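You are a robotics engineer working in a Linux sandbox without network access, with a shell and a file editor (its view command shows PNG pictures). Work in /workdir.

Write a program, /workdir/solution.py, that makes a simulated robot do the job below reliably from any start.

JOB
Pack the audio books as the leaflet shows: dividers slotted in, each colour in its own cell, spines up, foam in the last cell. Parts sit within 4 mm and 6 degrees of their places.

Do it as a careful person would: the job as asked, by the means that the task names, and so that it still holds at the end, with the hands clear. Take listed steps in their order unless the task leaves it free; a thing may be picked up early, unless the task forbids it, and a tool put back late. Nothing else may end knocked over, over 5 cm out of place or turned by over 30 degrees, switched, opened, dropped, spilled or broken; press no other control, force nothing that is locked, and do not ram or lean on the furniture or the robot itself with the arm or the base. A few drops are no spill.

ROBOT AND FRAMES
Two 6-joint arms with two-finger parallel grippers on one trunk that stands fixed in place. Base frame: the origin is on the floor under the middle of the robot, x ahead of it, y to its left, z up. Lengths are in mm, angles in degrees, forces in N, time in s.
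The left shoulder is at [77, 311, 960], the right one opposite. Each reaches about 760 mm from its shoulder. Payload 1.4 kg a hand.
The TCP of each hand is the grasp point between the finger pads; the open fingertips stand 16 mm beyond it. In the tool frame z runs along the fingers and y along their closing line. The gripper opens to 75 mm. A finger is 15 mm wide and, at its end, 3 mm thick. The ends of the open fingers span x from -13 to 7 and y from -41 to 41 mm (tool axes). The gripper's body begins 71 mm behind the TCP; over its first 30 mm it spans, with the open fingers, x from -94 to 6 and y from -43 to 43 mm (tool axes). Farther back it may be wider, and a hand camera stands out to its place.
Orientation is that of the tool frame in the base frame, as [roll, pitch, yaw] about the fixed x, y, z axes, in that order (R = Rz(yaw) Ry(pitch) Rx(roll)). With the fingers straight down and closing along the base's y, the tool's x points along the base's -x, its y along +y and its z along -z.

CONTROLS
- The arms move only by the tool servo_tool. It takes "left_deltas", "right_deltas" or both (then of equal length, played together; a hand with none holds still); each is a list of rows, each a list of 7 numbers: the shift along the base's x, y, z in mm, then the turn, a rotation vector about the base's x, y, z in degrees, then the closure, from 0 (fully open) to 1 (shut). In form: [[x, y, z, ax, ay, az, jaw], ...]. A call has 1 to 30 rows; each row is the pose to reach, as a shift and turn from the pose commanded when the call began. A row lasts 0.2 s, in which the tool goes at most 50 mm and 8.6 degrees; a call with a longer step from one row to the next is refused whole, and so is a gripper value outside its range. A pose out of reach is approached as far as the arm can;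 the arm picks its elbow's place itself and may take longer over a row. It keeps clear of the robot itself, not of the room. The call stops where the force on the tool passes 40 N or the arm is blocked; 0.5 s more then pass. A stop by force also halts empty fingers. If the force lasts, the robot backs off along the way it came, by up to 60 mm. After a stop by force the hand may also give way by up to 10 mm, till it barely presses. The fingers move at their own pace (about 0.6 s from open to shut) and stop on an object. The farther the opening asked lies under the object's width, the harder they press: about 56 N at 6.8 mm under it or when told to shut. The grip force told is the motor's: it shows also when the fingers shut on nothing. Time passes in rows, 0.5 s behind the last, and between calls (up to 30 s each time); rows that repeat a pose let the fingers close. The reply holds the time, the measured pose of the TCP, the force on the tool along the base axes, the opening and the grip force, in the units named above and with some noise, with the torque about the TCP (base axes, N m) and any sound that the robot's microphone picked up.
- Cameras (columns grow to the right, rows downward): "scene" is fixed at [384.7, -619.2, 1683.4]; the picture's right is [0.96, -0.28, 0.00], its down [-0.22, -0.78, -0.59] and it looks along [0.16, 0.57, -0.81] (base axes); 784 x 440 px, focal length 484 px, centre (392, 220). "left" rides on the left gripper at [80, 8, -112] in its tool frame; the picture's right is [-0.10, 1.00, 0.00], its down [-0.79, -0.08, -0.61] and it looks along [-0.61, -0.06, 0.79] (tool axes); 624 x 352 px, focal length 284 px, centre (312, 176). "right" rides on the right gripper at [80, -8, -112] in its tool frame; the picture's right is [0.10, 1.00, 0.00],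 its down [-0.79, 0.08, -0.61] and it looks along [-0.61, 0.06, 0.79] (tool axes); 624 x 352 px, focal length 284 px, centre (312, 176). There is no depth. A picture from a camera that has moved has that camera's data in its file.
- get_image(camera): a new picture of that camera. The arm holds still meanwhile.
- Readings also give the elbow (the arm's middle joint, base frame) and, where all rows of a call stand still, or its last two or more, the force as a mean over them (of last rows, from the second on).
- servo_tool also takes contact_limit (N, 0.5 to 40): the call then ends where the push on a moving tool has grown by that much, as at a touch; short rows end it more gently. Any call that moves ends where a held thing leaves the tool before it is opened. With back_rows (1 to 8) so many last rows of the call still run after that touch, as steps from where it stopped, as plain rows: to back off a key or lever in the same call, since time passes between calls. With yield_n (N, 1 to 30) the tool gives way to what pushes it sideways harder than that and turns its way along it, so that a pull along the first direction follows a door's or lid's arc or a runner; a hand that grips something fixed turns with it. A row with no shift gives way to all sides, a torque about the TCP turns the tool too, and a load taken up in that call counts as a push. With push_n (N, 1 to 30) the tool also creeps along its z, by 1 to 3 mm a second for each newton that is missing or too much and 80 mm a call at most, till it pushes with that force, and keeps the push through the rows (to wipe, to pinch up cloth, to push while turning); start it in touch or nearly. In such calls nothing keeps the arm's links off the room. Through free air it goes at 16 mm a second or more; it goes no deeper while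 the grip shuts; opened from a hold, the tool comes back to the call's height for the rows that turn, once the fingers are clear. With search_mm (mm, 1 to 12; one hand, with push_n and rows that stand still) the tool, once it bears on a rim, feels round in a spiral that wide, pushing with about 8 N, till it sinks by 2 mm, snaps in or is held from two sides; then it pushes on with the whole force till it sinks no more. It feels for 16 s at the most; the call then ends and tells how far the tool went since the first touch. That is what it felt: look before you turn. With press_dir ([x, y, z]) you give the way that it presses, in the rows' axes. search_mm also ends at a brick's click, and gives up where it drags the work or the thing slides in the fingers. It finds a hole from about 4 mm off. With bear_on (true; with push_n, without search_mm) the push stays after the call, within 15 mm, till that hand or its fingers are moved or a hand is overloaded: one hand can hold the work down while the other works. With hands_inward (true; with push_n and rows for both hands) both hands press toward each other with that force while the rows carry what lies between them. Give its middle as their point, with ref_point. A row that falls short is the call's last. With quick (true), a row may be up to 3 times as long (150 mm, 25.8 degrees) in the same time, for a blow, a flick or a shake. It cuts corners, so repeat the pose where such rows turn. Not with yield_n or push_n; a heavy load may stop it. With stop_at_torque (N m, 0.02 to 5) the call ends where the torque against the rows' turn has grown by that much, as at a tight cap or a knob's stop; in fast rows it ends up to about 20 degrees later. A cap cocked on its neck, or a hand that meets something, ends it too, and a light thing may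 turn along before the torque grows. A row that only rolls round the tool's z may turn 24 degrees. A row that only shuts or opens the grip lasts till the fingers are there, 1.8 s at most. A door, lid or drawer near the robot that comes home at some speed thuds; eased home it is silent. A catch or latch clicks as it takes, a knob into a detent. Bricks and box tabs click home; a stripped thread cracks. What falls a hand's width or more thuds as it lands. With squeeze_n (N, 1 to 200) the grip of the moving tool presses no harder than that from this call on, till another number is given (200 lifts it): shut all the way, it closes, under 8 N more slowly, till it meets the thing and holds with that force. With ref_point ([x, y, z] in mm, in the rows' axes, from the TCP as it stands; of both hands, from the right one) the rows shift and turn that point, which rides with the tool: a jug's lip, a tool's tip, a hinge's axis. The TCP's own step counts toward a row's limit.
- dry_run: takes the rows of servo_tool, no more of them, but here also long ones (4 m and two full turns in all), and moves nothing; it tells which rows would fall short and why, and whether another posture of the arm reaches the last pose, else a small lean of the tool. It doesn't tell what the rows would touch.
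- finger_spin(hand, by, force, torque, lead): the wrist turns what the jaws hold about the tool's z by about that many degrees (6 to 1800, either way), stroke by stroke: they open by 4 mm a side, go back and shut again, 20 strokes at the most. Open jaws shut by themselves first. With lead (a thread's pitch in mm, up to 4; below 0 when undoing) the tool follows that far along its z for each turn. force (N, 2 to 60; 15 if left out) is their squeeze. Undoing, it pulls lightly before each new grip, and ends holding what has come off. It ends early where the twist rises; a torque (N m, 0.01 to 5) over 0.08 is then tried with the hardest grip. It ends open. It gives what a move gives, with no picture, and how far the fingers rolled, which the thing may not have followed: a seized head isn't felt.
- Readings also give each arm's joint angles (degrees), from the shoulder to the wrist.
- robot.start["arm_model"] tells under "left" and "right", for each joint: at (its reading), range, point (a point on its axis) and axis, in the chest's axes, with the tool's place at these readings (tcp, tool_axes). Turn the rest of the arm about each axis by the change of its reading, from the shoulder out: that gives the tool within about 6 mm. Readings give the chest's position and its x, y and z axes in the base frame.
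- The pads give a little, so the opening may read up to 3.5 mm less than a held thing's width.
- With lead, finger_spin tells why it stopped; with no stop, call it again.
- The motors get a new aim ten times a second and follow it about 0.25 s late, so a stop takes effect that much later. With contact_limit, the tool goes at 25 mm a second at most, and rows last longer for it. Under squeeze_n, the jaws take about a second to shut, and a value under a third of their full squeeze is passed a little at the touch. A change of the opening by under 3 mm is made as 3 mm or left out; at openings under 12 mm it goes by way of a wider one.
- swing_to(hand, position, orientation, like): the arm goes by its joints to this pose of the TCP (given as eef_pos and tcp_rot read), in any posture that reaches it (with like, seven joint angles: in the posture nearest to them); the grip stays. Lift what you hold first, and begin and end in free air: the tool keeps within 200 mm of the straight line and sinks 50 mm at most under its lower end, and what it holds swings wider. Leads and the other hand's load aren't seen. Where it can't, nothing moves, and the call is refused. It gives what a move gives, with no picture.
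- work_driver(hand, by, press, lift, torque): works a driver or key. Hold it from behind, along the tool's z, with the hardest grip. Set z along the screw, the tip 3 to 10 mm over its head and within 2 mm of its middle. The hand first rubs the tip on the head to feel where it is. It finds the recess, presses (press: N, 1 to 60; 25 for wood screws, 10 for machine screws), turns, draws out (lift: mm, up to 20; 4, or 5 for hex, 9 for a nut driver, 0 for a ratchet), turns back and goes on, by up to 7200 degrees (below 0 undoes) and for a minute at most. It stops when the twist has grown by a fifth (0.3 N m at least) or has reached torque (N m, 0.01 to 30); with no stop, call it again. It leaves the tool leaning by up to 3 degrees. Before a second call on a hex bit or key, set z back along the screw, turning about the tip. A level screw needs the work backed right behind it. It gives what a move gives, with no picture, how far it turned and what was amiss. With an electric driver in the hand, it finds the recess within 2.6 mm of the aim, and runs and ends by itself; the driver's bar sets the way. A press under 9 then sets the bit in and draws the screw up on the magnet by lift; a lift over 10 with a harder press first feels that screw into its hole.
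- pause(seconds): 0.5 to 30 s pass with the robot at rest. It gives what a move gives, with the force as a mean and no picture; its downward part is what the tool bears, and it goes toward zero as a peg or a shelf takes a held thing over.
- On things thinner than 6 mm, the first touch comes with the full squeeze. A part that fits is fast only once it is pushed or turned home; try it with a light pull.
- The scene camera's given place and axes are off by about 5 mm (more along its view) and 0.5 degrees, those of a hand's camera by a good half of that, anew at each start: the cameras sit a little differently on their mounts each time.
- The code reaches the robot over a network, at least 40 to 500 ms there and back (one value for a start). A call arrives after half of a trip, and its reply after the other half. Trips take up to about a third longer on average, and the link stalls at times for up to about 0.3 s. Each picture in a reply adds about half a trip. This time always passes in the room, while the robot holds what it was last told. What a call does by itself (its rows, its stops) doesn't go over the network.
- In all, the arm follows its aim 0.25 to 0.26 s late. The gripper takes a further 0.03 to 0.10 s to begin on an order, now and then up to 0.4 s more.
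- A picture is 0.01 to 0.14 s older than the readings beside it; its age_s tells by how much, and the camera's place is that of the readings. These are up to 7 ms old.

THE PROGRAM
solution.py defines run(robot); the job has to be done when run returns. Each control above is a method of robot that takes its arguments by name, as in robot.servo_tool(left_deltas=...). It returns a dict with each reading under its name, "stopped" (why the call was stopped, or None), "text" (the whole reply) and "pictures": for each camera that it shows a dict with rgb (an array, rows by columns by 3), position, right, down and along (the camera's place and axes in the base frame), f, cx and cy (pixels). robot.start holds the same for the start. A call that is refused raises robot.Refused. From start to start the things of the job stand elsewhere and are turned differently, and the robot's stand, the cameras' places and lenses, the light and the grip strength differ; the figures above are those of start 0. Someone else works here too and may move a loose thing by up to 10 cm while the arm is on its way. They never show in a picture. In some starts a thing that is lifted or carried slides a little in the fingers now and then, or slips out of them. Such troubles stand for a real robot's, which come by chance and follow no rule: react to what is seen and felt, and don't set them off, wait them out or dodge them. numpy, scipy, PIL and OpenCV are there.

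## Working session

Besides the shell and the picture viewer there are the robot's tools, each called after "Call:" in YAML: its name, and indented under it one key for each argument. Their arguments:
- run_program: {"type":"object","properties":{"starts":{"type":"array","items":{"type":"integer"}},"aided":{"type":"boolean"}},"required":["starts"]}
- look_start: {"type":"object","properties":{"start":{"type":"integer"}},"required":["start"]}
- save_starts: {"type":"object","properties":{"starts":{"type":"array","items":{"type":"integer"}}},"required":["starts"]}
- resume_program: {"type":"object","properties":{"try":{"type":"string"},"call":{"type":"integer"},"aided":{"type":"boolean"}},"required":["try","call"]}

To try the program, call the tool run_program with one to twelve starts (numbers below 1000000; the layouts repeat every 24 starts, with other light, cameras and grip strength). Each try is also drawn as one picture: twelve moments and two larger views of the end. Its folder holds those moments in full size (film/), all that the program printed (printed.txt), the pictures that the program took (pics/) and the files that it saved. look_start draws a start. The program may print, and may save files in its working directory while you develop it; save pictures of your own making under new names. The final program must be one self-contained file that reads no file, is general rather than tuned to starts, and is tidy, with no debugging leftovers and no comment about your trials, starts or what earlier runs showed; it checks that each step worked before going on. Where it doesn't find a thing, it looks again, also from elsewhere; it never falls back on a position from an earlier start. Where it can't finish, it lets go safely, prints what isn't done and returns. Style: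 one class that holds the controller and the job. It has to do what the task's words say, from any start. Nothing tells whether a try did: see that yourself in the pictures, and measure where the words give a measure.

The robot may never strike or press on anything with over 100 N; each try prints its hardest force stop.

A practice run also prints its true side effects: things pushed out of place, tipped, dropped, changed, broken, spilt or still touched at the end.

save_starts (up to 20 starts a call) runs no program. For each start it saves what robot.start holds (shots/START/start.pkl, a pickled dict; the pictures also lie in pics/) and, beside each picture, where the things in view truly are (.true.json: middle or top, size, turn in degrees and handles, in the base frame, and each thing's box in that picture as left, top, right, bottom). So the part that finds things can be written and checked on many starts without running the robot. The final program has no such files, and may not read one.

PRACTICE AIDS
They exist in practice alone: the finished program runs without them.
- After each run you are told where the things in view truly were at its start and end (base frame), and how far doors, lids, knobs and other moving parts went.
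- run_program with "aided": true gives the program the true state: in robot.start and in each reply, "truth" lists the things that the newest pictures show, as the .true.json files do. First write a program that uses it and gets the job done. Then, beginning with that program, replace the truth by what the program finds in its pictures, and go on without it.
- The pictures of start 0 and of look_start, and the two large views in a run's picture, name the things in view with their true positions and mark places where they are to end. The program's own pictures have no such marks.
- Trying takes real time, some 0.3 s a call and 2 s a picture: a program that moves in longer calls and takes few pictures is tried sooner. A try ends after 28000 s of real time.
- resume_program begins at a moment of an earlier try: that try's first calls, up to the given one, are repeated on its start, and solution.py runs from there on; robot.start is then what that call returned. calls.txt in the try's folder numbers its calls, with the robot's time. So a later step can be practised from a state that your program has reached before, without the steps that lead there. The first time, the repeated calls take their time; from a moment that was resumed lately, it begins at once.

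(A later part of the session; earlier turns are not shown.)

```bash
cd /workdir; cat src/c_survey.py src/c_tsearch.py
```

```text
    # ------------------------------------------------------------ finding things

    def overview(self):
        """A scene picture of the whole work area, put together from several poses of the arms."""
        area = np.array([(x, y, TABLE + 30) for x in range(280, 800, 25) for y in range(-380, 500, 25)])
        whole = self.snap(self.scene)
        pixels = project(whole, apply(inverse(self.frame(self.scene)), area))
        for _ in range(4):
            unseen = pixels[look_up(whole.hidden[None], pixels)]
            if len(unseen) < 0.03 * len(area):
                break
            for arm in self.arms:
                if not look_up(self.arm_mask(whole, arm, self.frame(arm), arm.angles)[None], unseen).any():
                    continue
                options = [hand_pose((x, arm.side * y, 1010), arm.side * azimuth, tilt)
                           for x, y, azimuth, tilt in ((250, 480, 0, 0), (300, 130, -20, 0), (290, 300, 0, 0),
                                                       (480, 440, 0, 25), (480, 150, -20, 25))]
                hiding = [look_up(self.arm_mask(whole, arm, hand, self.solve(arm, hand)[0])[None], unseen).sum()
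                          for hand in options]
                self.travel(arm, self.within_reach(arm, options[np.argmin(hiding)]))
            view = self.snap(self.scene)
            fresh = whole.hidden & ~view.hidden
            whole.rgb[fresh], whole.hidden[fresh] = view.rgb[fresh], False
        return prepared(whole)

    @staticmethod
    def tint(view, kind):
        """How well each pixel's colour suits wood, foam, card or a cassette's colour."""
        rgb = blurred(view.rgb, 1)
        light = np.log(rgb.mean(2) / np.percentile(rgb[~view.hidden].mean(1), 85) + 0.01)
        shade, level, spread, give = LOOKS.get(kind) or (SHADES[kind], -0.4, 0.3, 0.9)
        miss = np.sum((hue(rgb) - hue(shade)) ** 2, axis=2) / spread ** 2 + ((light - level) / give) ** 2
        return 0.5 * np.exp(-0.5 * miss) * ~view.hidden

    def best_place(self, view, thing, xs, ys, yaws, tint=None, free=None):
        """Where a thing standing on the table fits a picture best, and how well."""
        places, scores = self.sweep(view, thing, xs, ys, yaws, tint)
        if free is not None:
            scores = np.where(free(places), scores, -1)
        x, y, yaw = places[scores.argmax()]
        return pose((x, y, TABLE), (0, 0, yaw)), scores.max()

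    def find_rack(self, view, arm):
        """Adds the rack on this arm's side, with the parts that stand in it."""
        cassettes, dividers = rack_slots(arm.side)
        full = np.vstack([rack_shape(arm.side)[:1]]
                         + [part_shape("cassette") + (x, y, BOARD) for x, y in cassettes]
                         + [part_shape("cross")[:1] + (x, y, BOARD) for x, y in dividers])
        rack = self.add_thing("rack", full, None, pose(), np.zeros(6))
        place, score = self.best_place(view, rack, range(300, 620, 4), arm.side * np.arange(130, 480, 4), (-4, 0, 4))
        self.reset(rack, None, place, STANDING * 10)
        rack.shape, rack.name, rack.lost = rack_shape(arm.side), arm.name + " rack", score < 0.15
        self.racks.append(rack)
        for x, y in cassettes:
            self.add_part("cassette", rack, (x, y, BOARD), (0.7, 0.5, 0.1, 0.4, 0.05, 0.3))
        for x, y in dividers:
            self.add_part("cross", rack, (x, y, BOARD), (1.0, 0.6, 0.1, 3.0, 0.05, 0.3))

    def add_part(self, kind, parent, position, spread):
        part = self.add_thing(kind, part_shape(kind), parent, pose(position), spread)
        part.colour, part.hues, part.grip, part.failed = kind, [], None, []
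        part.cell, part.spot, part.lanes = None, None, (0, 0)
        self.parts.append(part)
        return part

    def find_box(self, view):
        self.box = self.add_thing("box", box_shape(), None, pose(), np.zeros(6))
        place, score = self.best_place(view, self.box, range(330, 790, 6), range(-170, 260, 6), range(-90, 90, 4),
                                       self.tint(view, "box"))
        self.reset(self.box, None, place, STANDING * 10)
        self.box.lost = score < 0.35

    def check(self, view, holder):
        """Measures the box or a rack with what is in it."""
        if self.measure(view, self.family(holder)) < MATCH - 0.05:
            self.lose(holder)
            raise Trouble(f"the {holder.name} isn't where it was")

    def find_again(self, holder):
        """Looks around the last place of the box or a rack: in the scene picture, then with the hands' cameras."""
        x, y, yaw = self.ground(holder)
        around = np.arange(-130, 131, 5)
        whole = Record(kind=holder.kind, parent=None, place=pose(), states=self.certain, shape=np.vstack(
            [holder.shape] + [np.sort(apply(self.relative(part, holder), corners(part.shape)), axis=0)[None, [0, -1]]
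                              for part in self.family(holder)[1:]]))
        for arm in (None, *self.arms):
            if arm is not None:
                self.park(self.other(arm))
            view = self.overview() if arm is None else self.look_at(arm, np.array([x, y]), distance=380)
            place, _ = self.best_place(view, whole, x + around, y + around, yaw + np.arange(-45, 46, 3))
            self.reset(holder, None, place, STANDING * 8)
            try:
                self.check(view, holder)
                arm = self.nearest_arm(place[:, 3])
                self.park(self.other(arm))
                return self.check(self.look_at(arm, place[:, 3]), holder)
            except Trouble:
                self.back_off()
        self.reset(holder, None, pose((x, y, TABLE), (0, 0, yaw)), np.zeros(6))
        holder.lost = True
        raise Trouble(f"the {holder.name} isn't found")

    def find_holders(self):
        for holder in (*self.racks, self.box):
            if holder.lost:
                self.find_again(holder)

    def holder_under(self, place):
        """The rack or box over which a pose lies, if any."""
        return next((holder for holder in (*self.racks, self.box)
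                     if clearance(self.ground(holder), footprint(holder.shape), (*place[:2, 3], 0), (0, 0)) < 0), None)

    def find_foam(self, view):
        """Finds the foam block standing on the table or on a rack. If it isn't seen, it is searched for later."""
        def free(places):
            return np.min([clearance(places, footprint(self.foam.shape), self.ground(other), footprint(other.shape))
                           for other in [self.box] + self.parts[:-1]], axis=0) > -8

        place, score = self.best_place(view, self.foam, range(300, 800, 5), range(-300, 380, 5),
                                       range(-90, 90, 10), self.tint(view, "foam"), free)
        rack = self.holder_under(place)
        self.reset(self.foam, None, moved(place, (0, 0, BOARD * bool(rack))), (8, 8, 2, 0.1, 0.1, 6))
        self.attach(self.foam, rack)
        if score < 0.3:
            self.lose(self.foam)

    def note_colours(self, view):
        solids = [(self.relative(thing, view.camera), thing.shape) for thing in self.known()]
        length, thickness, height = SIZES["cassette"]
        spine = [(x, y, height) for x in np.linspace(4 - length / 2, length / 2 - 4, 20) for y in (-5, -2, 2, 5)]
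        ends = [(end * length / 2, y, z) for end in (-1, 1) for y in (-4, 0, 4) for z in np.linspace(25, height - 4, 10)]
        for part in self.parts:
            if part.kind == "cassette":
                points = apply(self.relative(part, view.camera), spine + ends)
                points = points[points[:, 2] > 25]
                depth = cast(np.zeros(3), points / points[:, 2:], solids)[0]
                pixels = project(view, points[np.abs(depth - points[:, 2]) < 1])
                column, row = np.rint(pixels[look_up(~view.hidden[None], pixels)]).astype(int).T
                part.hues += list(hue(view.rgb[row, column]))

    def sort_colours(self):
        """Names the cassettes' colours, two of each. Lettering and glare make many samples pale."""
        cassettes = [part for part in self.parts if part.kind == "cassette"]
        names, costs = list(SHADES) * 2, []
        for part in cassettes:
            if len(part.hues) < 20:
                raise Trouble("a cassette's colour isn't seen")
            hues = np.array(part.hues)
            strong = np.median(hues[np.argsort(np.linalg.norm(hues, axis=1))[len(hues) // 2:]], axis=0)
            costs.append([np.sum((strong - hue(SHADES[name])) ** 2) for name in names])
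        for part, column in zip(cassettes, linear_sum_assignment(costs)[1]):
            part.colour, part.name = names[column], names[column] + " cassette"

    def comb_evidence(self, view, part):
        """How much better the comb's shape fits a divider than a cross divider's."""
        matches = []
        for kind in ("comb", "cross"):
            part.shape = part_shape(kind)
            matches.append(self.fit(view, [part], least=np.inf))
        return np.nan_to_num(matches[0] - matches[1])

    def survey(self):
        """Finds everything in the scene picture, then lets each hand learn its errors on it."""
        self.mean, self.covariance = (each.copy() for each in self.prior)
        self.things, self.parts, self.racks = [], [], []
        view = self.overview()
        for arm in self.arms:
            self.find_rack(view, arm)
        self.find_box(view)
        self.find_holders()
        self.foam = self.add_part("foam", None, (0, 0, 0), np.zeros(6))
        self.find_foam(view)
        if self.fit(view, self.standing(), least=0.3) >= 0.3:
            self.note_colours(view)
        votes = {part: 0.0 for part in self.parts if part.kind == "cross"}
        for arm, rack in zip(self.arms, self.racks):
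            self.park(self.other(arm))
            x, y, _ = self.ground(rack)
            seen = 0
            for ahead, inward, height, azimuth, tilt in ((-115, 0, 250, 0, 0), (-90, 120, 200, -25, 8),
                                                         (-40, 190, 220, 15, 15), (0, 60, 210, 60, 20)):
                view = self.look_from(arm, hand_pose((x + ahead, y - arm.side * inward, TABLE + height),
                                                     -arm.side * azimuth, tilt))
                if self.measure(view, self.standing()) >= MATCH:
                    seen += 1
                    self.note_colours(view)
                    for part in votes:
                        votes[part] += self.comb_evidence(view, part) if part.parent is rack else 0
            if seen < 2:
                raise Trouble(f"the {arm.name} hand's camera doesn't recognise the table")
        comb = max(votes, key=votes.get)
        comb.kind, comb.colour, comb.shape = "comb", "comb", part_shape("comb")
        for part in votes:
            part.name = part.kind + " divider"
        self.sort_colours()


    # ------------------------------------------------------------ searching for a part that has fallen or was moved

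    def search(self, part):
        """Looks for a part around its last place, then all over the table, and at last for a half hidden one."""
        last, clear = self.frame(part), SIZES[part.kind][0]
        rounds = [(last[:3, 3], spread, clear) for spread in (40, 85)]
        rounds += [(self.ground(holder) + (ahead, 0, 0), 85, 1.6 * clear + 20)
                   for ahead in (0, 190) for holder in (*self.racks, self.box)]
        for centre, spread, least in [*rounds, (last[:3, 3], 25, 80)]:
            if self.locate(part, self.search_views(part, centre), centre, heading(last), spread) > least:
                return self.attach(part, self.holder_under(self.frame(part)))
            self.reset(part, None, last, np.zeros(6))
            part.lost = True
        raise Postponed(f"the {part.name} isn't found")

    def search_views(self, part, centre):
        """Pictures of a place from three sides, in which the known things are recognised."""
        arm, views = self.nearest_arm(centre), []
        self.park(self.other(arm))
        for turn in np.array([-55, 55, 0, -30, 30]) + self.random.uniform(-8, 8, 5):
            view = self.look_at(arm, centre, turn)
            if not self.measure(view, self.standing()) < MATCH - 0.05:
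                view.camera = Record(kind="camera", name=arm.name, parent=None, place=self.frame(arm.camera),
                                     states=self.certain)
                views.append(view)
            if len(views) == 3:
                return views
        for holder in (*self.racks, self.box):
            if holder.match < MATCH:
                self.lose(holder)
        raise Trouble(f"the things around the {part.name} aren't where they were")

    def add_evidence(self, view, part):
        """Adds to a view the depth of the known things, and the colour and edges that they don't explain."""
        things, shape = self.standing(), view.hidden.shape
        rows, columns = np.mgrid[:shape[0]:2, :shape[1]:2]
        rays = np.c_[(np.c_[columns.ravel(), rows.ravel()] - view.centre) / view.focal, np.ones(rows.size)]
        hits = cast(np.zeros(3), rays, [(self.relative(thing, view.camera), thing.shape) for thing in things])
        depth, solid, face = (cv2.resize(each.reshape(rows.shape), shape[::-1], interpolation=cv2.INTER_NEAREST)
                              for each in (np.minimum(hits[0], 2000), hits[1], hits[2]))
        view.depth = (depth + np.array([-4 if thing in self.parts else 5 for thing in things])[solid]) * ~view.hidden
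        view.tint = 2 * self.tint(view, part.colour)
        for number in np.unique(solid[~view.hidden]):
            region = (solid == number) & ~view.hidden
            wooden = number >= 0 and things[number] not in self.parts
            view.tint[region] -= min(np.percentile(view.tint[region], 45 if wooden else 80), 0.85)
        view.tint = np.maximum(view.tint, -0.1) - 0.15
        expected = cv2.morphologyEx((3 * solid + face).astype(np.int16), cv2.MORPH_GRADIENT, np.ones((3, 3))) > 0
        weight = 1 - 0.6 * np.minimum(2 * blurred(expected.astype(np.float32), 1.5), 1)
        view.novel = [np.minimum(maps, maps * weight) - 0.05 for maps in (view.coarse, view.fine)]

    def relief(self, centre):
        """Heights of the known things around a place, in 2 mm cells: of their cores, and with a margin."""
        heights = np.full((1, 300, 300), TABLE, np.float32)
        for thing in self.standing():
            for cuboid in thing.shape:
                points = apply(self.frame(thing), corners(cuboid[None]))
                cells, mask = np.rint((points[:, :2] - centre[:2]) / 2 + 150), np.zeros((300, 300), np.uint8)
                cv2.fillConvexPoly(mask, cv2.convexHull(cells.astype(np.int32)), 1)
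                heights[0] = np.maximum(heights[0], mask * points[:, 2].max())
        maps = np.array([cv2.erode(heights[0], np.ones((3, 3))), cv2.dilate(heights[0], np.ones((5, 5)))])
        return Record(maps=maps - TABLE, corner=centre[:2] - 300)

    @staticmethod
    def gaps_below(relief, size, places):
        """How far a block is above the cores and above the margins of what is under it."""
        points = edge_points(np.outer((-0.5, 0.5), size)[None], 7).point.astype(np.float32)
        points = points @ places[:, :3, :3].swapaxes(1, 2).astype(np.float32) + places[:, None, :3, 3]
        cells = (points[..., :2] - relief.corner) / 2
        return [np.min(points[..., 2] - look_up(relief.maps, cells, layer), axis=1) - TABLE for layer in (0, 1)]

    def pose_scores(self, views, size, places, fine=False):
        """How well a block of this size suits the views at each pose of its middle, by colour and by edges."""
        faces, edges = face_points(size, 16), edge_points(np.outer((-0.5, 0.5), size)[None], 13)
        scores = np.zeros(len(places))
        for view in views:
            matrices = (inverse(self.frame(view.camera)) @ places).astype(np.float32)
            turns, shifts = matrices[:, :3, :3].swapaxes(1, 2), matrices[:, None, :3, 3]
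            eyes = -shifts @ matrices[:, :3, :3]
            points = faces.point.astype(np.float32) @ turns + shifts
            pixels, depths = project(view, points), np.maximum(points[..., 2], 100)
            areas = np.maximum(np.sum((eyes - faces.point) * faces.area, axis=2), 0) * view.focal ** 2 / depths ** 3
            seen = depths < look_up(view.depth[None], pixels)
            scores += np.sum(seen * areas * look_up(view.tint[None], pixels), axis=1) / 15
            points = edges.point.astype(np.float32) @ turns + shifts
            pixels = project(view, points)
            tangents = project(view, points + edges.along.astype(np.float32) @ turns) - pixels
            layers = direction_layer(tangents.reshape(-1, 2) @ [[0, 1], [-1, 0]]).reshape(len(places), -1)
            outline = ((eyes - edges.point) * edges.normals > 0).sum(2)
            seen = (100 < points[..., 2]) & (points[..., 2] < look_up(view.depth[None], pixels))
            scores += 13 * np.sum(seen * np.array([0, 1, 0.4])[outline] * np.linalg.norm(tangents, axis=2)
                                  * look_up(view.novel[int(fine)], pixels, layers), axis=1)
        return scores

    def drawn_poses(self, relief, size, centre, yaw, spread, count=4000):
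        """Random poses of a block's middle around a place, resting on whatever is there."""
        def mixed(shares, *choices):
            return np.choose(self.random.choice(len(shares), count, p=shares), choices)

        anyhow, about = self.random.uniform(-90, 90, (3, count)), self.random.normal(size=(3, count))
        angles = np.c_[mixed((0.3, 0.3, 0.4), 0, 90, anyhow[0]),
                       mixed((0.5, 0.45, 0.05), 0, 10 * about[1], anyhow[1]),
                       mixed((0.3, 0.3, 0.4), yaw + 2 * about[2], yaw + 15 * about[2], anyhow[2])]
        around = mixed((0.3, 0.7), 12, spread)[:, None] * self.random.normal(size=(count, 2))
        places = poses(np.c_[centre[:2] + around, np.zeros(count)], Rotation.from_euler("xyz", angles, degrees=True))
        places[:, 2, 3] = -mixed((0.6, 0.4), *self.gaps_below(relief, size, places))
        return places

    def likeliest_pose(self, views, size, centre, yaw, spread):
        """The pose of a block's middle and its score: the best of many drawn ones, improved step by step."""
        relief = self.relief(centre)
        places = [self.drawn_poses(relief, size, centre, yaw, spread) for _ in range(10)]
        scores = np.concatenate([self.pose_scores(views, size, part) for part in places])
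        places = np.vstack(places)[np.argsort(-scores)]
        for step, kept in zip(np.geomspace(7, 0.5, 16), np.geomspace(200, 20, 16).astype(int)):
            noise = step * self.random.normal(size=(kept, 30, 6)) * (self.random.uniform(size=(kept, 30, 6)) < 0.5)
            noise[:, 0], noise = 0, noise.reshape(-1, 6)
            trials = np.repeat(places[:kept], 30, axis=0) @ poses(
                noise[:, :3], Rotation.from_rotvec(noise[:, 3:] * 2 / size[[2, 0, 0]]))
            cores, margins = self.gaps_below(relief, size, trials)
            trials[:, 2, 3] += np.maximum(-cores - 3, 0) - np.maximum(margins - 3, 0)
            scores = self.pose_scores(views, size, trials, step < 1.3).reshape(kept, -1)
            places = trials[np.arange(kept) * 30 + scores.argmax(1)][np.argsort(-scores.max(1))]
        return places[0], scores.max()

    def locate(self, part, views, centre, yaw, spread):
        """Finds a part's pose in the views, and which of its long edges is its top. Returns how well it shows."""
        size = np.array(SIZES[part.kind])
        for view in views:
            self.add_evidence(view, part)
        middle, score = self.likeliest_pose(views, size, centre, yaw, spread)
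        ways = [middle @ pose(turn=(roll, 0, 0)) @ pose((0, 0, -size[2] / 2)) for roll in (0, 180)]
        place = max(ways, key=lambda way: self.marks_seen(part, views, way) + 0.3 * way[2, 2])
        self.reset(part, None, place, (2, 2, 2, 2, 1, 1))
        matches = [self.fit(view, [part]) for view in views]
        middle = self.frame(part) @ pose((0, 0, size[2] / 2))
        score = min(score, self.pose_scores(views, size, middle[None], fine=True)[0] + 30)
        away = np.linalg.norm(middle[:2, 3] - centre[:2])
        return score - max(away - 1.5 * spread, 0) - 200 * max(1.15 - np.nansum(matches), 0)

    def marks_seen(self, part, views, place):
        """How much the picture on a cassette's face, or a divider's slots, stand out where this pose has them."""
        length, thickness, height = SIZES[part.kind]
        plain = [(x, z) for x in np.linspace(3 - length / 2, length / 2 - 3, 12) for z in (3, height - 3)]
        marks = {"cassette": itertools.product(range(15, 47, 5), range(12, 60, 6)), "foam": plain,
                 "comb": itertools.product((-PITCH, 0, PITCH), range(28, 46, 2)),
                 "cross": itertools.product((0,), range(3, 22))}[part.kind]
        marks, contrasts = list(marks), [0]
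        for view in views:
            matrix = inverse(self.frame(view.camera)) @ place
            eye = apply(inverse(matrix), (0, 0, 0))
            face, colours = np.sign(eye[1]), []
            for spots in (plain, marks):
                points = apply(matrix, [(face * x, face * thickness / 2, z) for x, z in spots])
                pixels = project(view, points)
                seen = np.maximum(points[:, 2], 25) < look_up(view.depth[None], pixels)
                column, row = np.rint(pixels[seen]).astype(int).T
                colours.append(view.features[row, column])
            if min(map(len, colours)) > 6:
                unlike = np.linalg.norm(colours[1] - np.median(colours[0], axis=0), axis=1)
                contrasts.append(np.tanh(unlike / 0.6).mean() * abs(eye[1]) / np.linalg.norm(eye))
        return sum(contrasts) * (part.kind != "foam")
```

```bash
cd /workdir; cat src/d_move.py src/e_box.py
```

```text
    # ------------------------------------------------------------ moving

    PLAY = np.array([0.2, 0.86, 0.47, 0.36, 0.35, 0.28])  # how far a moving joint trails its command
    SAG = np.array([0, -0.14, 0, -0.1, 0, 0])
    JITTER = np.array([0.14, 0.3, 0.6, 0.54, 0.26, 0.26])  # smaller steps get only a part of the lead

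    def send(self, arm, aims, pace=40.0, rest=1, **options):
        """Runs through commanded poses in straight lines and rests some rows. Returns whether all rows were run."""
        rows, last = [], arm.command
        for aim in aims:
            step = offset(last, aim).reshape(2, 3)
            count = int(np.max(np.linalg.norm(step, axis=1) / (pace, min(6.5, pace / 2)))) + 1
            rows += [moved(last, *step * k / count) for k in range(1, count + 1)]
            last = aim
        rows += [last] * rest
        for first in range(0, len(rows), 30):
            batch, before = rows[first:first + 30], arm.reading
            reply = self.robot.servo_tool(**self.deltas(arm, batch), **options)
            for each in self.arms:
                self.take_reading(each, reply)
            arm.command = batch[-1]
            if reply["stopped"]:
                arm.command, arm.trim = arm.reading, np.zeros(6)
            load, loose = self.load(arm), "left the tool" in reply["text"]
            if load and (loose or arm.width < 0.4 * arm.held):
                self.lose(load)
                back = (before - arm.reading)[:2, 3]
                load.place[:2, 3] += back * min(1, OVERRUN / (np.linalg.norm(back) + 1))
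                raise Trouble(f"the {load.name} slipped out of the fingers")
            if loose:
                return False
            if reply["stopped"]:
                raise Trouble(f"the {arm.name} hand ran into something")
            if "as far as" in reply["text"]:
                self.anchor(arm)
                return False
        return True

    def anchor(self, arm):
        """After a row that fell short, the commanded pose isn't known. This commands one just within reach."""
        arm.command, arm.trim = moved(arm.reading, 6 * self.inward(arm, arm.reading)), np.zeros(6)
        turn = Rotation.from_matrix(arm.command[:3, :3]).as_euler("xyz", degrees=True)
        try:
            self.take_reading(arm, self.robot.swing_to(hand=arm.name, position=arm.command[:3, 3].tolist(),
                                                       orientation=turn.tolist(), like=arm.posture))
        except self.robot.Refused:
            arm.command = arm.reading

    @staticmethod
    def inward(arm, hand):
        """The level direction from a hand's pose to its shoulder."""
        way = (arm.pivots[0] - hand[:3, 3]) * (1, 1, 0)
        return way / np.linalg.norm(way)

    @staticmethod
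    def deltas(arm, poses):
        closure = np.clip(1 - arm.opening / OPENING, 0, 1)
        rows = [[*offset(arm.command, each), closure] for each in poses]
        return {arm.name + "_deltas": np.round(rows, 3).tolist()}

    def drive(self, arm, aims, pace=40.0, rest=1):
        """Takes the hand through poses as they are read. Each joint is led by as much as it trails."""
        commands, last = [], arm.reading
        for aim in aims:
            rates = self.jacobian(arm, self.solve(arm, aim)[0])
            steps = np.linalg.lstsq(rates, offset(last, aim), rcond=None)[0]
            lead = rates @ (self.SAG + self.PLAY * np.clip(steps / self.JITTER, -1, 1)) + arm.trim
            commands += [moved(each, lead[:3], lead[3:]) for each in (last, aim)]
            last = aim
        return self.send(arm, commands, pace, rest)

    def shift(self, arm, step, pace=8.0):
        self.drive(arm, [moved(arm.reading, step)], pace)

    def set_jaws(self, arm, opening, **options):
        """Opens or shuts the fingers. A part that turns between them can end the call before they are there."""
        arm.opening = opening
        for _ in range(3):
            if self.send(arm, [arm.command], **options):
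                break

    def travel(self, arm, goal, opening=OPENING, askew=0.0):
        """Goes to a true pose: up to a safe height, across (turned askew, if asked), and down.

        An empty hand takes this opening.
        """
        if not self.load(arm):
            arm.opening = opening
        start, end, aims = self.frame(arm), self.as_read(arm, goal), []
        if np.abs(offset(start, goal) * (1, 1, 0, 2, 2, 2)).max() > 22:
            ends = [self.as_read(arm, self.lifted(arm, hand)) for hand in (start, goal)]
            first, last = (self.solve(arm, aim)[0] for aim in ends)
            shares = np.linspace(0, 1, 2 + int(np.abs(last - first).max() / 30))[1:-1]
            for share in (0.1, 0.45, 0.8) if askew else shares:
                angles = first + share * (last - first)
                hand = self.true_pose(arm, angles, self.chain(arm, angles)[0], self.mean[arm.states])
                aims.append(self.as_read(arm, self.lifted(arm, moved(hand, turn=(0, 0, askew)))))
            low = [self.headroom(arm, hand) > 5 for hand in (start, goal)]
            aims = ends[:1] * int(low[0]) + aims + ends[1:] * int(low[1])
        for skipped in range(len(aims) + 1):
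            arrived = self.drive(arm, aims[skipped:] + [end], rest=5)
            if arrived or self.headroom(arm, self.frame(arm)) > 20 + SLIDE * bool(self.load(arm)):
                break
        miss = offset(arm.reading, end)
        if np.abs(miss).max() > (45 if arrived else 25):
            raise Trouble(f"the {arm.name} hand can't go where it should")
        if arrived and np.abs(miss).max() > 7:
            arm.command = moved(arm.command, -miss[:3], -miss[3:])
            self.drive(arm, [end], rest=3)

    def headroom(self, arm, hand):
        """How far this pose has to be raised for the hand and its load to pass over everything."""
        points = [apply(hand, np.vstack(hand_hulls(arm.opening)))]
        points += [apply(hand @ self.relative(part, arm), corners(part.shape)) - (0, 0, SLIDE)
                   for part in self.family(arm)[1:]]
        return CRUISE - np.vstack(points)[:, 2].min()

    def lifted(self, arm, hand):
        """This pose at the safe height or above, and as much nearer as the arm needs there."""
        return self.within_reach(arm, moved(hand, (0, 0, max(self.headroom(arm, hand), 0))), spare=2)

    def rise(self, arm, least=0.0):
        """Goes up to the safe height, and at least this far. It goes straight as far as the arm can."""
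        hand = self.frame(arm)
        height = max(self.headroom(arm, hand) + 5, least)
        if height > 5:
            self.glide(arm, [self.within_reach(arm, moved(hand, (0, 0, up)), spare=0)
                             for up in (min(0.8 * height, 50), height)], pace=12)

    def settle(self, arm, goal, across, other, point=(0, 0, 0)):
        """Corrects the hand in free air till a point of it is near its place: across the fingers, and otherwise."""
        target, scatter, trim = self.as_read(arm, goal), np.repeat((1.5, 0.3), 3), arm.trim
        for leeway in np.linspace(1, 2, 12):
            miss = np.abs(apply(inverse(target) @ arm.reading, point) - point) / (other, across, other)
            if max(miss.max(), np.abs(offset(arm.reading, target)[3:]).max() / 0.6) < leeway:
                return
            if not self.drive(arm, [target], pace=8):
                break
            step = offset(arm.reading, target)
            change = 0.7 * step - 0.5 * np.clip(step, -scatter, scatter)
            arm.trim = np.clip(arm.trim + change, -10 * scatter, 10 * scatter)
        if np.abs(offset(arm.reading, target)).max() > 6:
            arm.trim = trim
            raise Trouble(f"the {arm.name} hand doesn't get to its place")

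    def glide(self, arm, goals, pace=5.0):
        """Goes through true poses. Returns by how much the hand stays over the last one."""
        correction = self.as_read(arm, goals[-1]) @ inverse(goals[-1])
        self.drive(arm, [correction @ goal for goal in goals], pace)
        return self.frame(arm)[2, 3] - goals[-1][2, 3]

    def push(self, arm, goal, tolerance=0.0, point=(0, 0, 0), tries=4, pace=5.0):
        """Goes to a pose against resistance: each try adds to the command what is still missing."""
        target = self.as_read(arm, goal)
        for _ in range(tries):
            step = offset(arm.reading, target)
            self.send(arm, [moved(arm.command, step[:3], step[3:])], pace)
            if np.all(np.abs(apply(arm.reading, point) - apply(target, point)) < tolerance):
                break

    def wiggle(self, arm, point, shift, turn, sink):
        """Circles and turns about a point of the hand, wider and wider, while bearing down."""
        centre, aims = apply(arm.reading, point), []
        for k in range(1, 15):
            size, angle = min(k / 10, (14 - k) / 2, 1), k * 2 * np.pi / 5
            step = (size * shift * np.cos(angle), size * shift * np.sin(angle), -sink * min(k / 3, 1))
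            swivel = (0, 0, size * turn * np.sin(k * np.pi / 2))
            aims.append(pose(centre + step, swivel) @ pose(-centre) @ arm.reading)
        self.drive(arm, aims)

    def can_run(self, arm, goals):
        """Asks the robot whether the hand can pass through these true poses."""
        correction = arm.reading @ inverse(self.frame(arm))
        reply = self.robot.dry_run(**self.deltas(arm, [correction @ goal for goal in goals]))
        return "short" not in reply["text"]

    def distance(self, points, thing):
        """About how near these points come to a thing."""
        local = apply(inverse(self.frame(thing)), points)[:, None]
        return np.maximum(thing.shape[:, 0] - local, local - thing.shape[:, 1]).max(2).min(initial=np.inf)

    def room_for(self, points, ignored=None):
        """The least distance from these points to the table and to all things but one."""
        low = points[points[:, 2] < CRUISE + 30]
        return min(points[:, 2].min() - TABLE,
                   *(self.distance(low, thing) for thing in self.standing() if thing is not ignored))

    def other(self, arm):
        return self.arms[arm is self.arms[0]]

    def nearest_arm(self, point):
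        return min(self.arms, key=lambda arm: (bool(self.load(arm)), np.linalg.norm(arm.pivots[0, :2] - point[:2])))

    def within_reach(self, arm, hand, spare=6):
        """This pose in the air, drawn as much nearer as the arm needs, and lower where it is high up."""
        for _ in range(20):
            if self.joint_slack(arm, hand) > spare:
                break
            hand = moved(hand, 10 * self.inward(arm, hand) - (0, 0, 4 * (self.headroom(arm, hand) < -30)))
        return hand

    def look_from(self, arm, hand):
        self.travel(arm, self.within_reach(arm, hand))
        return self.snap(arm.camera)

    def look_at(self, arm, point, turn=0.0, distance=300.0):
        """A picture of a place, with the hand turned aside from the arm's direction."""
        x, y = point[:2] - arm.pivots[0, :2]
        tilt = np.clip((np.hypot(x, y) - 430) / 8, 0, 35) + abs(turn) / 5
        hand = hand_pose((*point[:2], TABLE + 25), np.degrees(np.arctan2(y, x)) + turn, tilt)
        hand = hand @ pose((0.42 * distance - 80, 0, 112 - 0.91 * distance))
        return self.look_from(arm, moved(hand, (0, 0, max(self.headroom(arm, hand) + 20, 0))))

    def stand_by(self, arm, part=None, visited=None):
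        """Takes a hand beside the box, from where its camera sees a face of the part that the other one packs.

        It is parked instead if the other hand is too near that post, or is about to visit a point too near it.
        """
        spot = part.spot * (1, 0.6) if part else (0, 0)
        azimuth = -arm.side * (48 if part and part.kind == "comb" else 88)
        post = pose((*apply(self.frame(self.box), (*spot, 0))[:2], TABLE), (0, 0, azimuth))
        post = self.within_reach(arm, post @ hand_pose((-228, 0, 235), 0, 32))
        busy = [self.frame(self.other(arm))[1, 3]] + ([] if visited is None else [visited[1]])
        if min(arm.side * (post[1, 3] - np.array(busy))) < 175:
            self.park(arm)
        elif np.abs(offset(self.frame(arm), post)).max() > 25:
            self.travel(arm, post)

    def park(self, arm):
        place = hand_pose((270, arm.side * 440, 1000))
        if np.abs(offset(self.frame(arm), place)).max() > 25:
            self.travel(arm, place)

    def back_off(self):
        """Takes both hands straight up, out of whatever they are in."""
        for arm in self.arms:
            if self.load(arm) is self.box is not None:
                self.lose(self.box)
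            if arm.opening == 0 and not self.load(arm):
                self.set_jaws(arm, min(max(arm.width, arm.held) + 16, OPENING))
            self.rise(arm)

    def persist(self, step, *arguments, tries=4):
        """Runs a step, and after trouble backs off and runs it again."""
        for attempt in range(1, tries + 1):
            try:
                if attempt > 1:
                    self.back_off()
                return step(*arguments)
            except (Trouble, self.robot.Refused) as trouble:
                if attempt == tries or isinstance(trouble, Postponed):
                    raise Trouble(str(trouble)) from None
                print("Trying again:", trouble)

    # ------------------------------------------------------------ bringing the box within reach

    def work_place(self):
        """Between the racks, as near the robot and its middle as the room there allows."""
        left, right = (self.ground(rack) for rack in self.racks)
        spare = RACK_HALF[1] + BOX_HALF[1] + 18
        return np.array([max((left[0] + right[0]) / 2 - 45, 410), np.clip(0, right[1] + spare, left[1] - spare), 0])

    def box_route(self, goal):
        """Poses that take the box to the goal, clear of other things and no farther out than it stands."""
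        start, count = self.ground(self.box), 4000
        shares = np.sort(self.random.uniform(size=(count, 2, 1)), axis=1)
        detours = self.random.normal(size=(count, 2, 3)) * (35, 30, 15) * np.linspace(0, 1.3, count)[:, None, None]
        nodes = [np.tile(start, (count, 1)), *(start + shares * (goal - start) + detours).swapaxes(0, 1),
                 np.tile(goal, (count, 1))]
        ways = np.concatenate([np.linspace(a, b, 8, axis=1) for a, b in zip(nodes, nodes[1:])], axis=1)
        gaps = np.min([clearance(ways, BOX_HALF, self.ground(thing), footprint(thing.shape))
                       for thing in self.standing() if thing.parent is None and thing is not self.box], axis=0)
        turn = np.radians(ways[..., 2])
        extent = np.abs(np.cos(turn)) * BOX_HALF[0] + np.abs(np.sin(turn)) * BOX_HALF[1]
        far, near = ways[..., 0] + extent, ways[..., 0] - extent
        beyond = np.maximum(far - np.maximum(far[:, :1], far[:, -1:] + 40),
                            np.minimum(near[:, :1], near[:, -1:]) - near)
        lengths = np.linalg.norm(np.diff(ways, axis=1) * (1, 1, 2), axis=2)
        tolls = 1 + np.maximum(30 - gaps, 0) ** 2 / 50 + np.maximum(beyond, 0) ** 2 / 10
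        best = np.sum(tolls[:, 1:] * lengths, axis=1).argmin()
        run = np.r_[0, np.cumsum(lengths[best])]
        marks = np.linspace(0, run[-1], int(run[-1] / 35) + 2)
        route = np.transpose([np.interp(marks, run, column) for column in ways[best].T])
        return [pose((x, y, TABLE), (0, 0, yaw)) for x, y, yaw in route]

    def wall_grip(self, poses):
        """The hand and its grip on a wall with which the box gets farthest along these poses."""
        middle = np.array(BOX_HALF) - (WALL + LINER) / 2
        spots = [(x, side * middle[1], 0) for x in (-75, -25, 25, 75) for side in (-1, 1)]
        spots += [(side * middle[0], y, 90) for y in (-58, -20, 20, 58) for side in (-1, 1)]
        options = []
        for arm, (x, y, way), back in itertools.product(self.arms, spots, (0, 180)):
            for tilt in (10, 20, 30, 38, 45):
                grip = hand_pose((x, y, RIM - 24 + finger_drop(tilt)), way + back, tilt)
                if self.load(arm) or not self.reaches(arm, moved(poses[0] @ grip, (0, 0, 55))):
                    continue
                steps = len(list(itertools.takewhile(
                    lambda place: self.reaches(arm, moved(place @ grip, (0, 0, 25))), poses)))
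                options.append((steps - tilt / 60 - np.hypot(x, y) / 100, steps, arm, grip))
        for _, steps, arm, grip in sorted(options, key=lambda option: -option[0])[:40]:
            hands = [place @ grip for place in poses[:steps]]
            swept = [apply(hand, hand_points(44)) for hand in hands[::2] + hands[-1:]]
            if (steps > 1 and self.room_for(np.vstack(swept), self.box) > 5
                    and self.can_run(arm, [moved(hands[0], (0, 0, 55)), *hands, moved(hands[-1], (0, 0, 55))])):
                return arm, grip, steps
        return None

    def bring_box(self, leeway):
        """Slides the box to the work place, with as many grips as that takes and as its walls allow."""
        for _ in range(6):
            self.find_holders()
            if abs(self.ground(self.box)[2]) > 90 and self.label_side is None:
                self.reframe(self.box, pose(turn=(0, 0, 180)))
            goal = self.work_place()
            if np.all(np.abs(self.ground(self.box) - goal) < leeway):
                return
            poses = self.box_route(goal)
            choice = self.wall_grip(poses)
            if choice is None:
                return
            arm, grip, steps = choice
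            self.park(self.other(arm))
            self.slide_box(arm, grip, poses[:steps])

    def slide_box(self, arm, grip, poses):
        self.travel(arm, moved(poses[0] @ grip, (0, 0, 55)), 44)
        self.check(self.snap(arm.camera), self.box)
        hand = self.frame(self.box) @ grip
        self.settle(arm, moved(hand, (0, 0, 34)), 3, 4)
        if self.glide(arm, [hand]) > 12 or not abs(self.close(arm) - WALL - LINER) < 4:
            self.lose(self.box)
            raise Trouble("the fingers missed the box's wall")
        self.attach(self.box, arm)
        grip, middle = inverse(self.box.place), self.box.place[:3, 3]
        for place in poses[1:]:
            self.push(arm, place @ grip, 4, middle, tries=5 if place is poses[-1] else 1, pace=10)
        x, y, yaw = self.ground(self.box)
        self.reset(self.box, None, pose((x, y, TABLE), (0, 0, yaw)), STANDING * 7)
        self.drive(arm, [arm.reading])
        self.set_jaws(arm, 44)
        self.rise(arm, 60)
        self.check(self.look_from(arm, hand_pose((x - 90, y + arm.side * 40, TABLE + 215), -arm.side * 10, 12)), self.box)

    def read_label(self):
        """Notes on which end of the box its grey label is: -1 for the one that faces the robot."""
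        self.bring_box(leeway=(9, 9, 3))
        arm = self.arms[0]
        self.stand_by(self.other(arm))
        x, y, yaw = self.ground(self.box)
        view = self.look_from(arm, hand_pose((x - 120, y + 20, TABLE + 170), yaw, 8))
        self.check(view, self.box)
        warmth = []
        for ys in (np.linspace(-35, 35, 15), np.r_[-80:-58:3, 58:80:3]):
            points = [(-BOX_HALF[0], y, z) for y in ys for z in range(26, 40, 3)]
            pixels = project(view, apply(self.relative(self.box, arm.camera), points))
            warmth.append(np.median(look_up(hue(view.rgb).sum(2)[None], pixels)))
        self.label_side = -1 if warmth[0] < warmth[1] - 0.2 else 1
```

```bash
cd /workdir; cat src/f_take.py
```

```text
    # ------------------------------------------------------------ taking parts

    def close(self, arm, squeeze=200):
        """Shuts the fingers and returns the width of what is between them."""
        self.set_jaws(arm, 0, squeeze_n=squeeze)
        arm.held = arm.width
        return arm.width

    def packing_slack(self, arm, part, grip):
        """The arm's slack on the way into the part's place with this grip."""
        way = self.way_in(part, arm)
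        places = way.over, way.level[-1], self.goal(part, arm)
        return min(self.slack(arm, self.frame(self.box) @ place @ grip) for place in places)

    def top_grips(self, part, arm, leans=(0,), fits=((BITE, 19),)):
        """Grips over a part's top edge, each with its cost and whether it serves for packing the part."""
        size = SIZES[part.kind]
        ends = [(end * (size[0] / 2 - 12), tilt) for end in (-1, 1) for tilt in (5, 20, 35)]
        for along, tilt in (*SPOTS[part.kind], *ends):
            slack = -9
            if (along, tilt) in SPOTS[part.kind]:
                slack = self.packing_slack(arm, part, top_grip(size, along, tilt)[0])
            for turn, lean, (bite, spare) in itertools.product((0, 180), leans, fits):
                steep = abs(lean) > (20 if part.kind == "foam" else 45)
                serves = slack > -1 and bite > 10 and not steep
                hand, opening = top_grip(size, along, tilt, lean, bite, spare)
                cost = tilt + 2 * abs(lean) + 5 * (BITE - bite) + 3 * (19 - spare)
                yield Record(arm=arm, turn=pose(turn=(0, 0, turn)), side=pose(), size=size, roll=0, lean=lean,
                             slant=steep * lean * (0.6 if part.kind == "foam" else 1),
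                             bite=bite, hand=hand, opening=opening, serves=serves, source=None,
                             cost=cost + (8 * max(7 - slack, 0) if serves else 150))

    @staticmethod
    def other_grips(part, arm):
        """Grips on a part that has fallen over. They leave room for the other hand to take it by its top."""
        alongs, fits = (0, -30, 30), ((16, 19), (9, 8))
        if part.kind in DIVIDERS:
            alongs, fits = (0, -30, 30, -55, 55), ((14, 19), (14, 8), (8, 8), (2, 19), (2, 8))
        for roll, along, tilt, turn in itertools.product((90, -90, 180), alongs, range(0, 41, 8), (0, 180)):
            side, size = rolled(part.kind, roll)
            for bite, spare in fits:
                hand, opening = top_grip(size, along, tilt, 0, bite, spare)
                yield Record(arm=arm, turn=pose(turn=(0, 0, turn)), side=side, size=size, roll=roll, lean=0, slant=0,
                             bite=bite, hand=hand, opening=opening, serves=False, source=None,
                             cost=280 + (2 + 4 * (bite < 8)) * tilt + abs(along) + 5 * (BITE - bite) - spare)

    def choose_grip(self, part):
        """The plainest grip on the part where it is. One that also serves for packing it is preferred."""
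        place, options, best = self.frame(part), [], None
        leans = (12, 22, 30, 38, *{"cassette": (), "foam": (44, 50)}.get(part.kind, (50, 60)))
        for arm in self.arms:
            options += self.top_grips(part, arm, (0, *leans, *np.negative(leans)),
                                      ((BITE, 19), (BITE, 8), (12, 8), (7, 8)))
            options += self.other_grips(part, arm)
        for option in options:
            option.style = option.arm.name, option.roll, np.sign(option.lean), option.bite
            option.cost += 20 * part.failed.count(option.style) ** 2
        for option in sorted(options, key=lambda option: option.cost):
            if best and option.cost >= best.cost:
                break
            arm, width, block_ = option.arm, option.size[1], place @ option.turn @ option.side
            hand = block_ @ option.hand
            if hand[2, 2] > -0.4 or block_[2, 2] < 0.25:
                continue
            shape = hand_points(option.opening)
            room = self.room_for(apply(hand, shape), part)
            slack = self.slack(arm, hand) if room > 0 else 0
            if slack > 0:
                slack = min(slack, self.slack(arm, moved(hand, (0, 0, 90))) + 2)
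                room = min(room, *(self.room_for(apply(self.over(part, option, up, option.turn), shape), part)
                                   for up in (20, 55)),
                           *(self.room_for(apply(hand, hand_points(gap)), part) + 1
                             for gap in np.arange(min(width, option.opening - 8), option.opening, 8)))
            option.cost += 8 * max(7 - slack, 0) + 10 * max(2.5 - room, 0)
            if (min(slack, room) > 0 and (not best or option.cost < best.cost)
                    and (not option.roll or self.plan_handover(part, arm, option.side @ option.hand, width))):
                best = option
        return best

    def take(self, part):
        """Picks a part up from where it stands or lies."""
        choice = self.choose_grip(part)
        if choice is None:
            freed = self.drag(part) or self.make_room(part)
            self.lose(part)
            raise (Trouble if freed else Postponed)(f"the {part.name} can't be gripped where it is")
        arm, holder = choice.arm, part.parent
        self.reframe(part, choice.turn)
        self.stand_by(self.other(arm), part, self.ground(part))
        self.travel(arm, self.over(part, choice, 55), choice.opening)
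        self.loosen(part, (0.5, 0.3, 0.1, 0.3, 0.1, 0.2) if holder else (2, 2, 1, 1, 0.5, 1))
        view = self.snap(arm.camera)
        if holder:
            self.check(view, holder)
        else:
            self.measure(view, self.standing())
        if part.match < 0.3:
            self.lose(part)
            raise Trouble(f"the {part.name} isn't where it was")
        lean = np.degrees(np.arcsin(self.frame(part)[2, 1]))
        if part.kind in DIVIDERS and abs(lean) < 11 and choice.opening > 20 and not choice.lean:
            # The fingers right a divider that leans in its slot: held slanting, it jams between the rails.
            self.reframe(part, pose((0, 0, 7), (-lean, 0, 0)) @ pose((0, 0, -7)))
        choice.source = self.frame(part)
        try:
            self.line_up(part, choice)
            self.grip(part, choice)
            self.lift(part, holder)
        except Trouble:
            part.failed += [choice.style] * (not part.lost)
            self.lose(part)
            raise

    def lift(self, part, holder):
        """Lifts a gripped part. If the hand stays too low, the part is stuck in its holder, and is put back."""
        arm, start = part.parent, self.frame(part.parent)
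        self.rise(arm)
        if part.kind in DIVIDERS and holder and self.headroom(arm, self.frame(arm)) > 18:
            self.glide(arm, [start])
            self.lose(holder)
            raise Trouble(f"the {part.name} is stuck in the {holder.name}")

    def drag(self, part):
        """Draws a part that lies flat to where there is more room, with the fingertips pressed on it.

        Returns whether there was such a place.
        """
        place, (_, thickness, height) = self.frame(part), SIZES[part.kind]
        if abs(place[2, 1]) < 0.9:
            return False
        top = apply(place, (0, np.sign(place[2, 1]) * thickness / 2, height / 2))
        arm, points = self.nearest_arm(top), apply(place, edge_points(part.shape, 8).point)
        x, y = top[:2] - arm.pivots[0, :2]
        hands = [hand_pose(top + (0, 0, finger_drop(tilt)), np.degrees(np.arctan2(y, x)) + turn, tilt)
                 for tilt in range(0, 61, 10) for turn in (0, -30, 30, -60, 60)]
        hands = [hand for hand in hands if self.reaches(arm, moved(hand, (0, 0, 40)), 3)
                 and self.room_for(apply(hand, hand_points(8)), part) > 2]
        edge = min(points[:, 0].min(), *(self.ground(rack)[0] - RACK_HALF[0] for rack in self.racks))
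        tight = min(self.room_for(points + (0, 0, 3), part), 0) - 1

        def merit(step):
            far = np.linalg.norm(top[:2] + step[:2] - arm.pivots[0, :2]) - 520
            return min(self.room_for(points + step + (0, 0, 30), part), 30) - max(far, 0) / 3 - np.linalg.norm(step) / 25

        def free(step):
            return (points[:, 0].min() + step[0] >= edge and self.room_for(points + step + (0, 0, 3), part) > tight
                    and self.room_for(apply(hands[0], hand_points(8)) + step, part) > 1
                    and self.reaches(arm, moved(hands[0], step), 3))

        steps = [step for angle in np.radians(np.arange(0, 360, 15)) if hands for step in itertools.takewhile(
            free, np.outer(np.arange(12, 190, 12), (np.cos(angle), np.sin(angle), 0)))]
        step = max(steps, key=merit, default=np.zeros(3))
        if merit(step) < merit(np.zeros(3)) + 3:
            return False
        self.park(self.other(arm))
        self.travel(arm, moved(hands[0], (0, 0, 40)), 8)
        self.settle(arm, moved(hands[0], (0, 0, 15)), 4, 4)
        self.reset(part, None, moved(place, step), np.zeros(6))
        part.lost = True
        self.glide(arm, [moved(hands[0], (0, 0, -PRESS)), moved(hands[0], step - (0, 0, PRESS)),
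                         moved(hands[0], step + (0, 0, 15))], pace=6)
        self.rise(arm)
        return True

    def make_room(self, part):
        """Sets aside a part of a later step that keeps the fingers from this one. Returns whether there was one."""
        points = apply(self.frame(part), edge_points(part.shape, 5).point)
        later = ("cassette", "foam") if part.kind in DIVIDERS else ("foam",)
        costs = {other: self.distance(points, other) for other in self.standing()
                 if other.kind in later and other is not part}
        neighbours = [other for other in costs if costs[other] < 30 and self.choose_grip(other)]
        for other in neighbours:
            other.lost = True
            choice = self.choose_grip(part)
            other.lost = False
            costs[other] += choice.cost if choice else 1000
        if neighbours:
            self.persist(self.clear_away, min(neighbours, key=costs.get))
        return bool(neighbours)

    def clear_away(self, part):
        if part.lost:
            self.search(part)
        if part.parent not in self.arms:
            self.take(part)
        self.set_down(part)

    def over(self, part, choice, distance, turn=np.eye(4)):
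        """The hand's pose at this distance before a grip. A steeply leaning hand comes in slanting."""
        slant = np.radians(choice.slant)
        way = distance * np.array([0, -np.sin(slant), np.cos(slant)])
        return self.frame(part) @ turn @ choice.side @ pose(way) @ choice.hand

    def line_up(self, part, choice):
        """Brings the open fingers exactly in front of a part that has just been measured."""
        across = np.clip((choice.opening - choice.size[1]) / 7, 0.7, 1.8)
        self.settle(choice.arm, self.over(part, choice, max(choice.bite, min(BITE, choice.size[2])) + 7), across, 3)

    def shortfall(self, part, choice):
        return (inverse(choice.side) @ self.relative(choice.arm, part) - choice.hand)[2, 3]

    def grip(self, part, choice):
        """Takes the open fingers down around a part, and shuts them."""
        arm, width = choice.arm, choice.size[1]
        self.glide(arm, [self.over(part, choice, -4 * (choice.bite < 5))])
        if self.shortfall(part, choice) > 7:
            self.wiggle(arm, np.zeros(3), 3, 0, 8)
        if self.shortfall(part, choice) > 8:
            raise Trouble(f"the fingers don't get down to the {part.name}")
        if choice.slant:
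            # Steeply leaning fingers pinch the part's top edge, and turn the part to suit them as they rise.
            self.close(arm, 8 if part.kind == "foam" else 10)
            self.shift(arm, (0, 0, 40), pace=4)
            part.place = moved(part.place, (0, 0, 40))
        squeeze = self.FS if part.kind == "foam" else 20 if choice.roll else 200
        if not 0.3 * width < self.close(arm, squeeze) < width + 3:
            raise Trouble(f"the fingers missed the {part.name}")
        self.attach(part, arm)
        part.grip = choice
        if choice.roll:
            return self.loosen(part, (1, 2, 2, 4, 2, 2), inverse(part.place)[:3, 3])
        hand = inverse(part.place)
        tilt = np.degrees(np.arctan2(hand[0, 2], np.hypot(hand[1, 2], hand[2, 2])))
        spread = np.array([0.7, 0.25, 0.7, 0.3, 0.5, 0.2]) + abs(choice.lean) / 38 * np.array([3, 0.5, 6, 3, 3, 1])
        self.reset(part, arm, inverse(hand_pose(hand[:3, 3] * (1, 0, 1), 0, tilt)), spread, axes=[1, 3, 5])

    def plan_handover(self, part, giver, grip, width):
        """A grip for the other hand, and a pose in the air where it can take the part from this grip."""
        taker, own = self.other(giver), apply(grip, hand_points(width + 10))
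        for choice in sorted(self.top_grips(part, taker), key=lambda option: option.cost):
            hands = [choice.turn @ pose((0, 0, up)) @ choice.hand for up in (0, 25, 90)]
            if part.kind in DIVIDERS and not choice.serves:
                break
            if min(gap_to_hand(apply(inverse(hand), own), choice.opening) for hand in hands) < 8:
                continue
            count = 3000
            places = poses(self.random.uniform((330, -130, 0), (520, 130, 0), (count, 3)),
                           Rotation.from_quat(self.random.normal(size=(count, 4))))
            points = np.vstack([apply(hand, np.vstack(hand_hulls(OPENING))) for hand in (grip, hands[0])]
                               + [corners(part.shape)])
            places[:, 2, 3] = CRUISE + SLIDE - (places[:, 2, :3] @ points.T).min(1)
            wrists = [places @ hand @ (0, 0, -200, 1) for hand in (grip, hands[0])]
            apart = giver.side * (wrists[0][:, 1] - wrists[1][:, 1])
            lowest = np.minimum(*(wrist[:, 2] for wrist in wrists))
            facing = np.minimum(*(-(places @ hand)[:, 0, 0] + (places @ hand)[:, 0, 2] for hand in (grip, hands[0])))
            places = places[(apart > 150) & (lowest > CRUISE + 80) & (facing > 0)][:40]
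            slacks = [min(self.slack(giver, place @ grip), self.slack(taker, place @ hands[0]),
                          self.slack(taker, place @ hands[2]) + 4) for place in places]
            if max(slacks, default=0) > 10:
                return choice, places[np.argmax(slacks)]
        return None

    def hand_over(self, part):
        """Passes a part to the other hand, which takes it by its top edge."""
        giver, taker = part.parent, self.other(part.parent)
        self.park(taker)
        self.measure_load(part, self.snap(giver.camera))
        plan = self.plan_handover(part, giver, self.relative(giver, part), giver.width)
        if plan is None:
            self.set_down(part)
            raise Trouble(f"the {part.name} can't be passed to the other hand")
        choice, place = plan
        self.travel(giver, place @ self.relative(giver, part))
        self.reframe(part, choice.turn)
        try:
            self.travel(taker, self.over(part, choice, 90), choice.opening)
            self.loosen(giver, (3, 3, 3, 1, 1, 1))
            for height in (60, 40):
                self.glide(taker, [self.over(part, choice, height)], pace=10)
                self.measure_load(part, self.snap(giver.camera))
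                if not self.measure_load(part, self.snap(taker.camera)) >= MATCH:
                    raise Trouble(f"the {taker.name} hand doesn't see the {part.name} in the other")
            self.line_up(part, choice)
            self.grip(part, choice)
        except Trouble:
            self.withdraw(taker, choice.opening)
            raise
        self.withdraw(giver, min(giver.width + 25, OPENING))

    def withdraw(self, arm, opening):
        """Opens a hand in the air, draws it back along its fingers and parks it."""
        self.set_jaws(arm, opening)
        self.shift(arm, -55 * self.frame(arm)[:3, 2])
        self.park(arm)

    def free_places(self, part):
        """Where a held part may be put: between the rails of the racks' divider slots, or on the bare table."""
        arm, (length, width, _) = part.parent, part.grip.size
        lanes = [self.frame(rack) @ pose((x, side * 87, BOARD)) for rack, side in zip(self.racks, (1, -1))
                 for x in (-55, 0, 55) if width < 20 and abs(x) + length / 2 < 120]
        x, y, _ = self.ground(self.box)
        spots = np.array([(x + ahead, y + aside, -arm.side * yaw) for ahead in range(-60, 230, 10)
                          for aside in range(-170, 171, 10) for yaw in (0, 30, 60)])
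        left, right = (self.ground(rack)[1] for rack in self.racks)
        gaps = np.min([clearance(spots, (length / 2, width / 2), self.ground(thing), footprint(thing.shape))
                       for thing in self.standing() if thing.parent is None], axis=0)
        costs = np.linalg.norm(spots[:, :2] - arm.pivots[0, :2], axis=1) - 6 * np.minimum(gaps, 32)
        costs += 3 * np.abs(spots[:, 2])
        free = (gaps > 20) & (right + RACK_HALF[1] < spots[:, 1]) & (spots[:, 1] < left - RACK_HALF[1])
        places = [pose((x, y, TABLE), (0, 0, yaw)) for x, y, yaw in spots[free][np.argsort(costs[free])]] + lanes
        return [place @ inverse(part.grip.side) for place in places]

    def put_aside(self, part, opening):
        """Lowers a held part onto a free place, or else back to where it was, and opens the fingers this far."""
        arm, grip = part.parent, self.relative(part.parent, part)
        points = np.vstack([apply(grip, hand_points(opening)), edge_points(part.shape, 5).point])
        place = next((place for place in self.free_places(part)
                      if self.room_for(apply(place, points) + (0, 0, 5)) > 1
                      and min(self.slack(arm, moved(place @ grip, (0, 0, up))) for up in (0, 60)) > 6),
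                     part.grip.source)
        if place is None:
            raise Trouble(f"there is no room to set the {part.name} down")
        holder = self.holder_under(place)
        place = inverse(self.frame(holder)) @ place
        self.stand_by(self.other(arm), visited=(self.frame(holder) @ place)[:3, 3])
        self.travel(arm, moved(self.frame(holder) @ place @ grip, (0, 0, 90)))
        view = self.snap(arm.camera)
        for each in (*self.racks, self.box):
            self.check(view, each)
        self.measure_load(part, view, slide=2.0)
        hand = self.frame(holder) @ place @ self.relative(arm, part)
        self.settle(arm, moved(hand, (0, 0, 26)), 2, 4)
        self.glide(arm, [moved(hand, (0, 0, -2))], pace=4)
        self.reset(part, holder, place, (3, 2, 1, 1, 0.3, 1))
        self.set_jaws(arm, opening)

    def set_down(self, part):
        arm = part.parent
        self.put_aside(part, min(part.grip.size[1] + 20, OPENING))
        self.rise(arm)

    def regrip(self, part):
        """Rests a divider on its edge and shifts the fingers on it. It would fall over if it were let go."""
        arm = part.parent
        self.put_aside(part, 12)
        self.grip(part, min(self.top_grips(part, arm), key=lambda option: option.cost))
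        self.rise(arm)

    def well_held(self, part):
        """Whether the grip on a part serves for packing it, as the part now sits between the fingers."""
        hand = self.relative(part.parent, part)
        bite = SIZES[part.kind][2] - apply(hand, hand_hulls(0)[0])[:, 2].min()
        return (part.grip.serves and bite > 7 and abs(hand[0, 2] - part.grip.hand[0, 2]) < 0.25
                and self.packing_slack(part.parent, part, hand) > -4)

    def fetch(self, part):
        """Gets a part into a hand, in a grip that serves for packing it."""
        for _ in range(4):
            if part.parent not in self.arms:
                self.take(part)
            if self.well_held(part):
                return
            if part.grip.roll:
                self.hand_over(part)
            elif part.kind in DIVIDERS:
                self.regrip(part)
            else:
                self.set_down(part)
        raise Trouble(f"no grip on the {part.name} serves for packing it")
```

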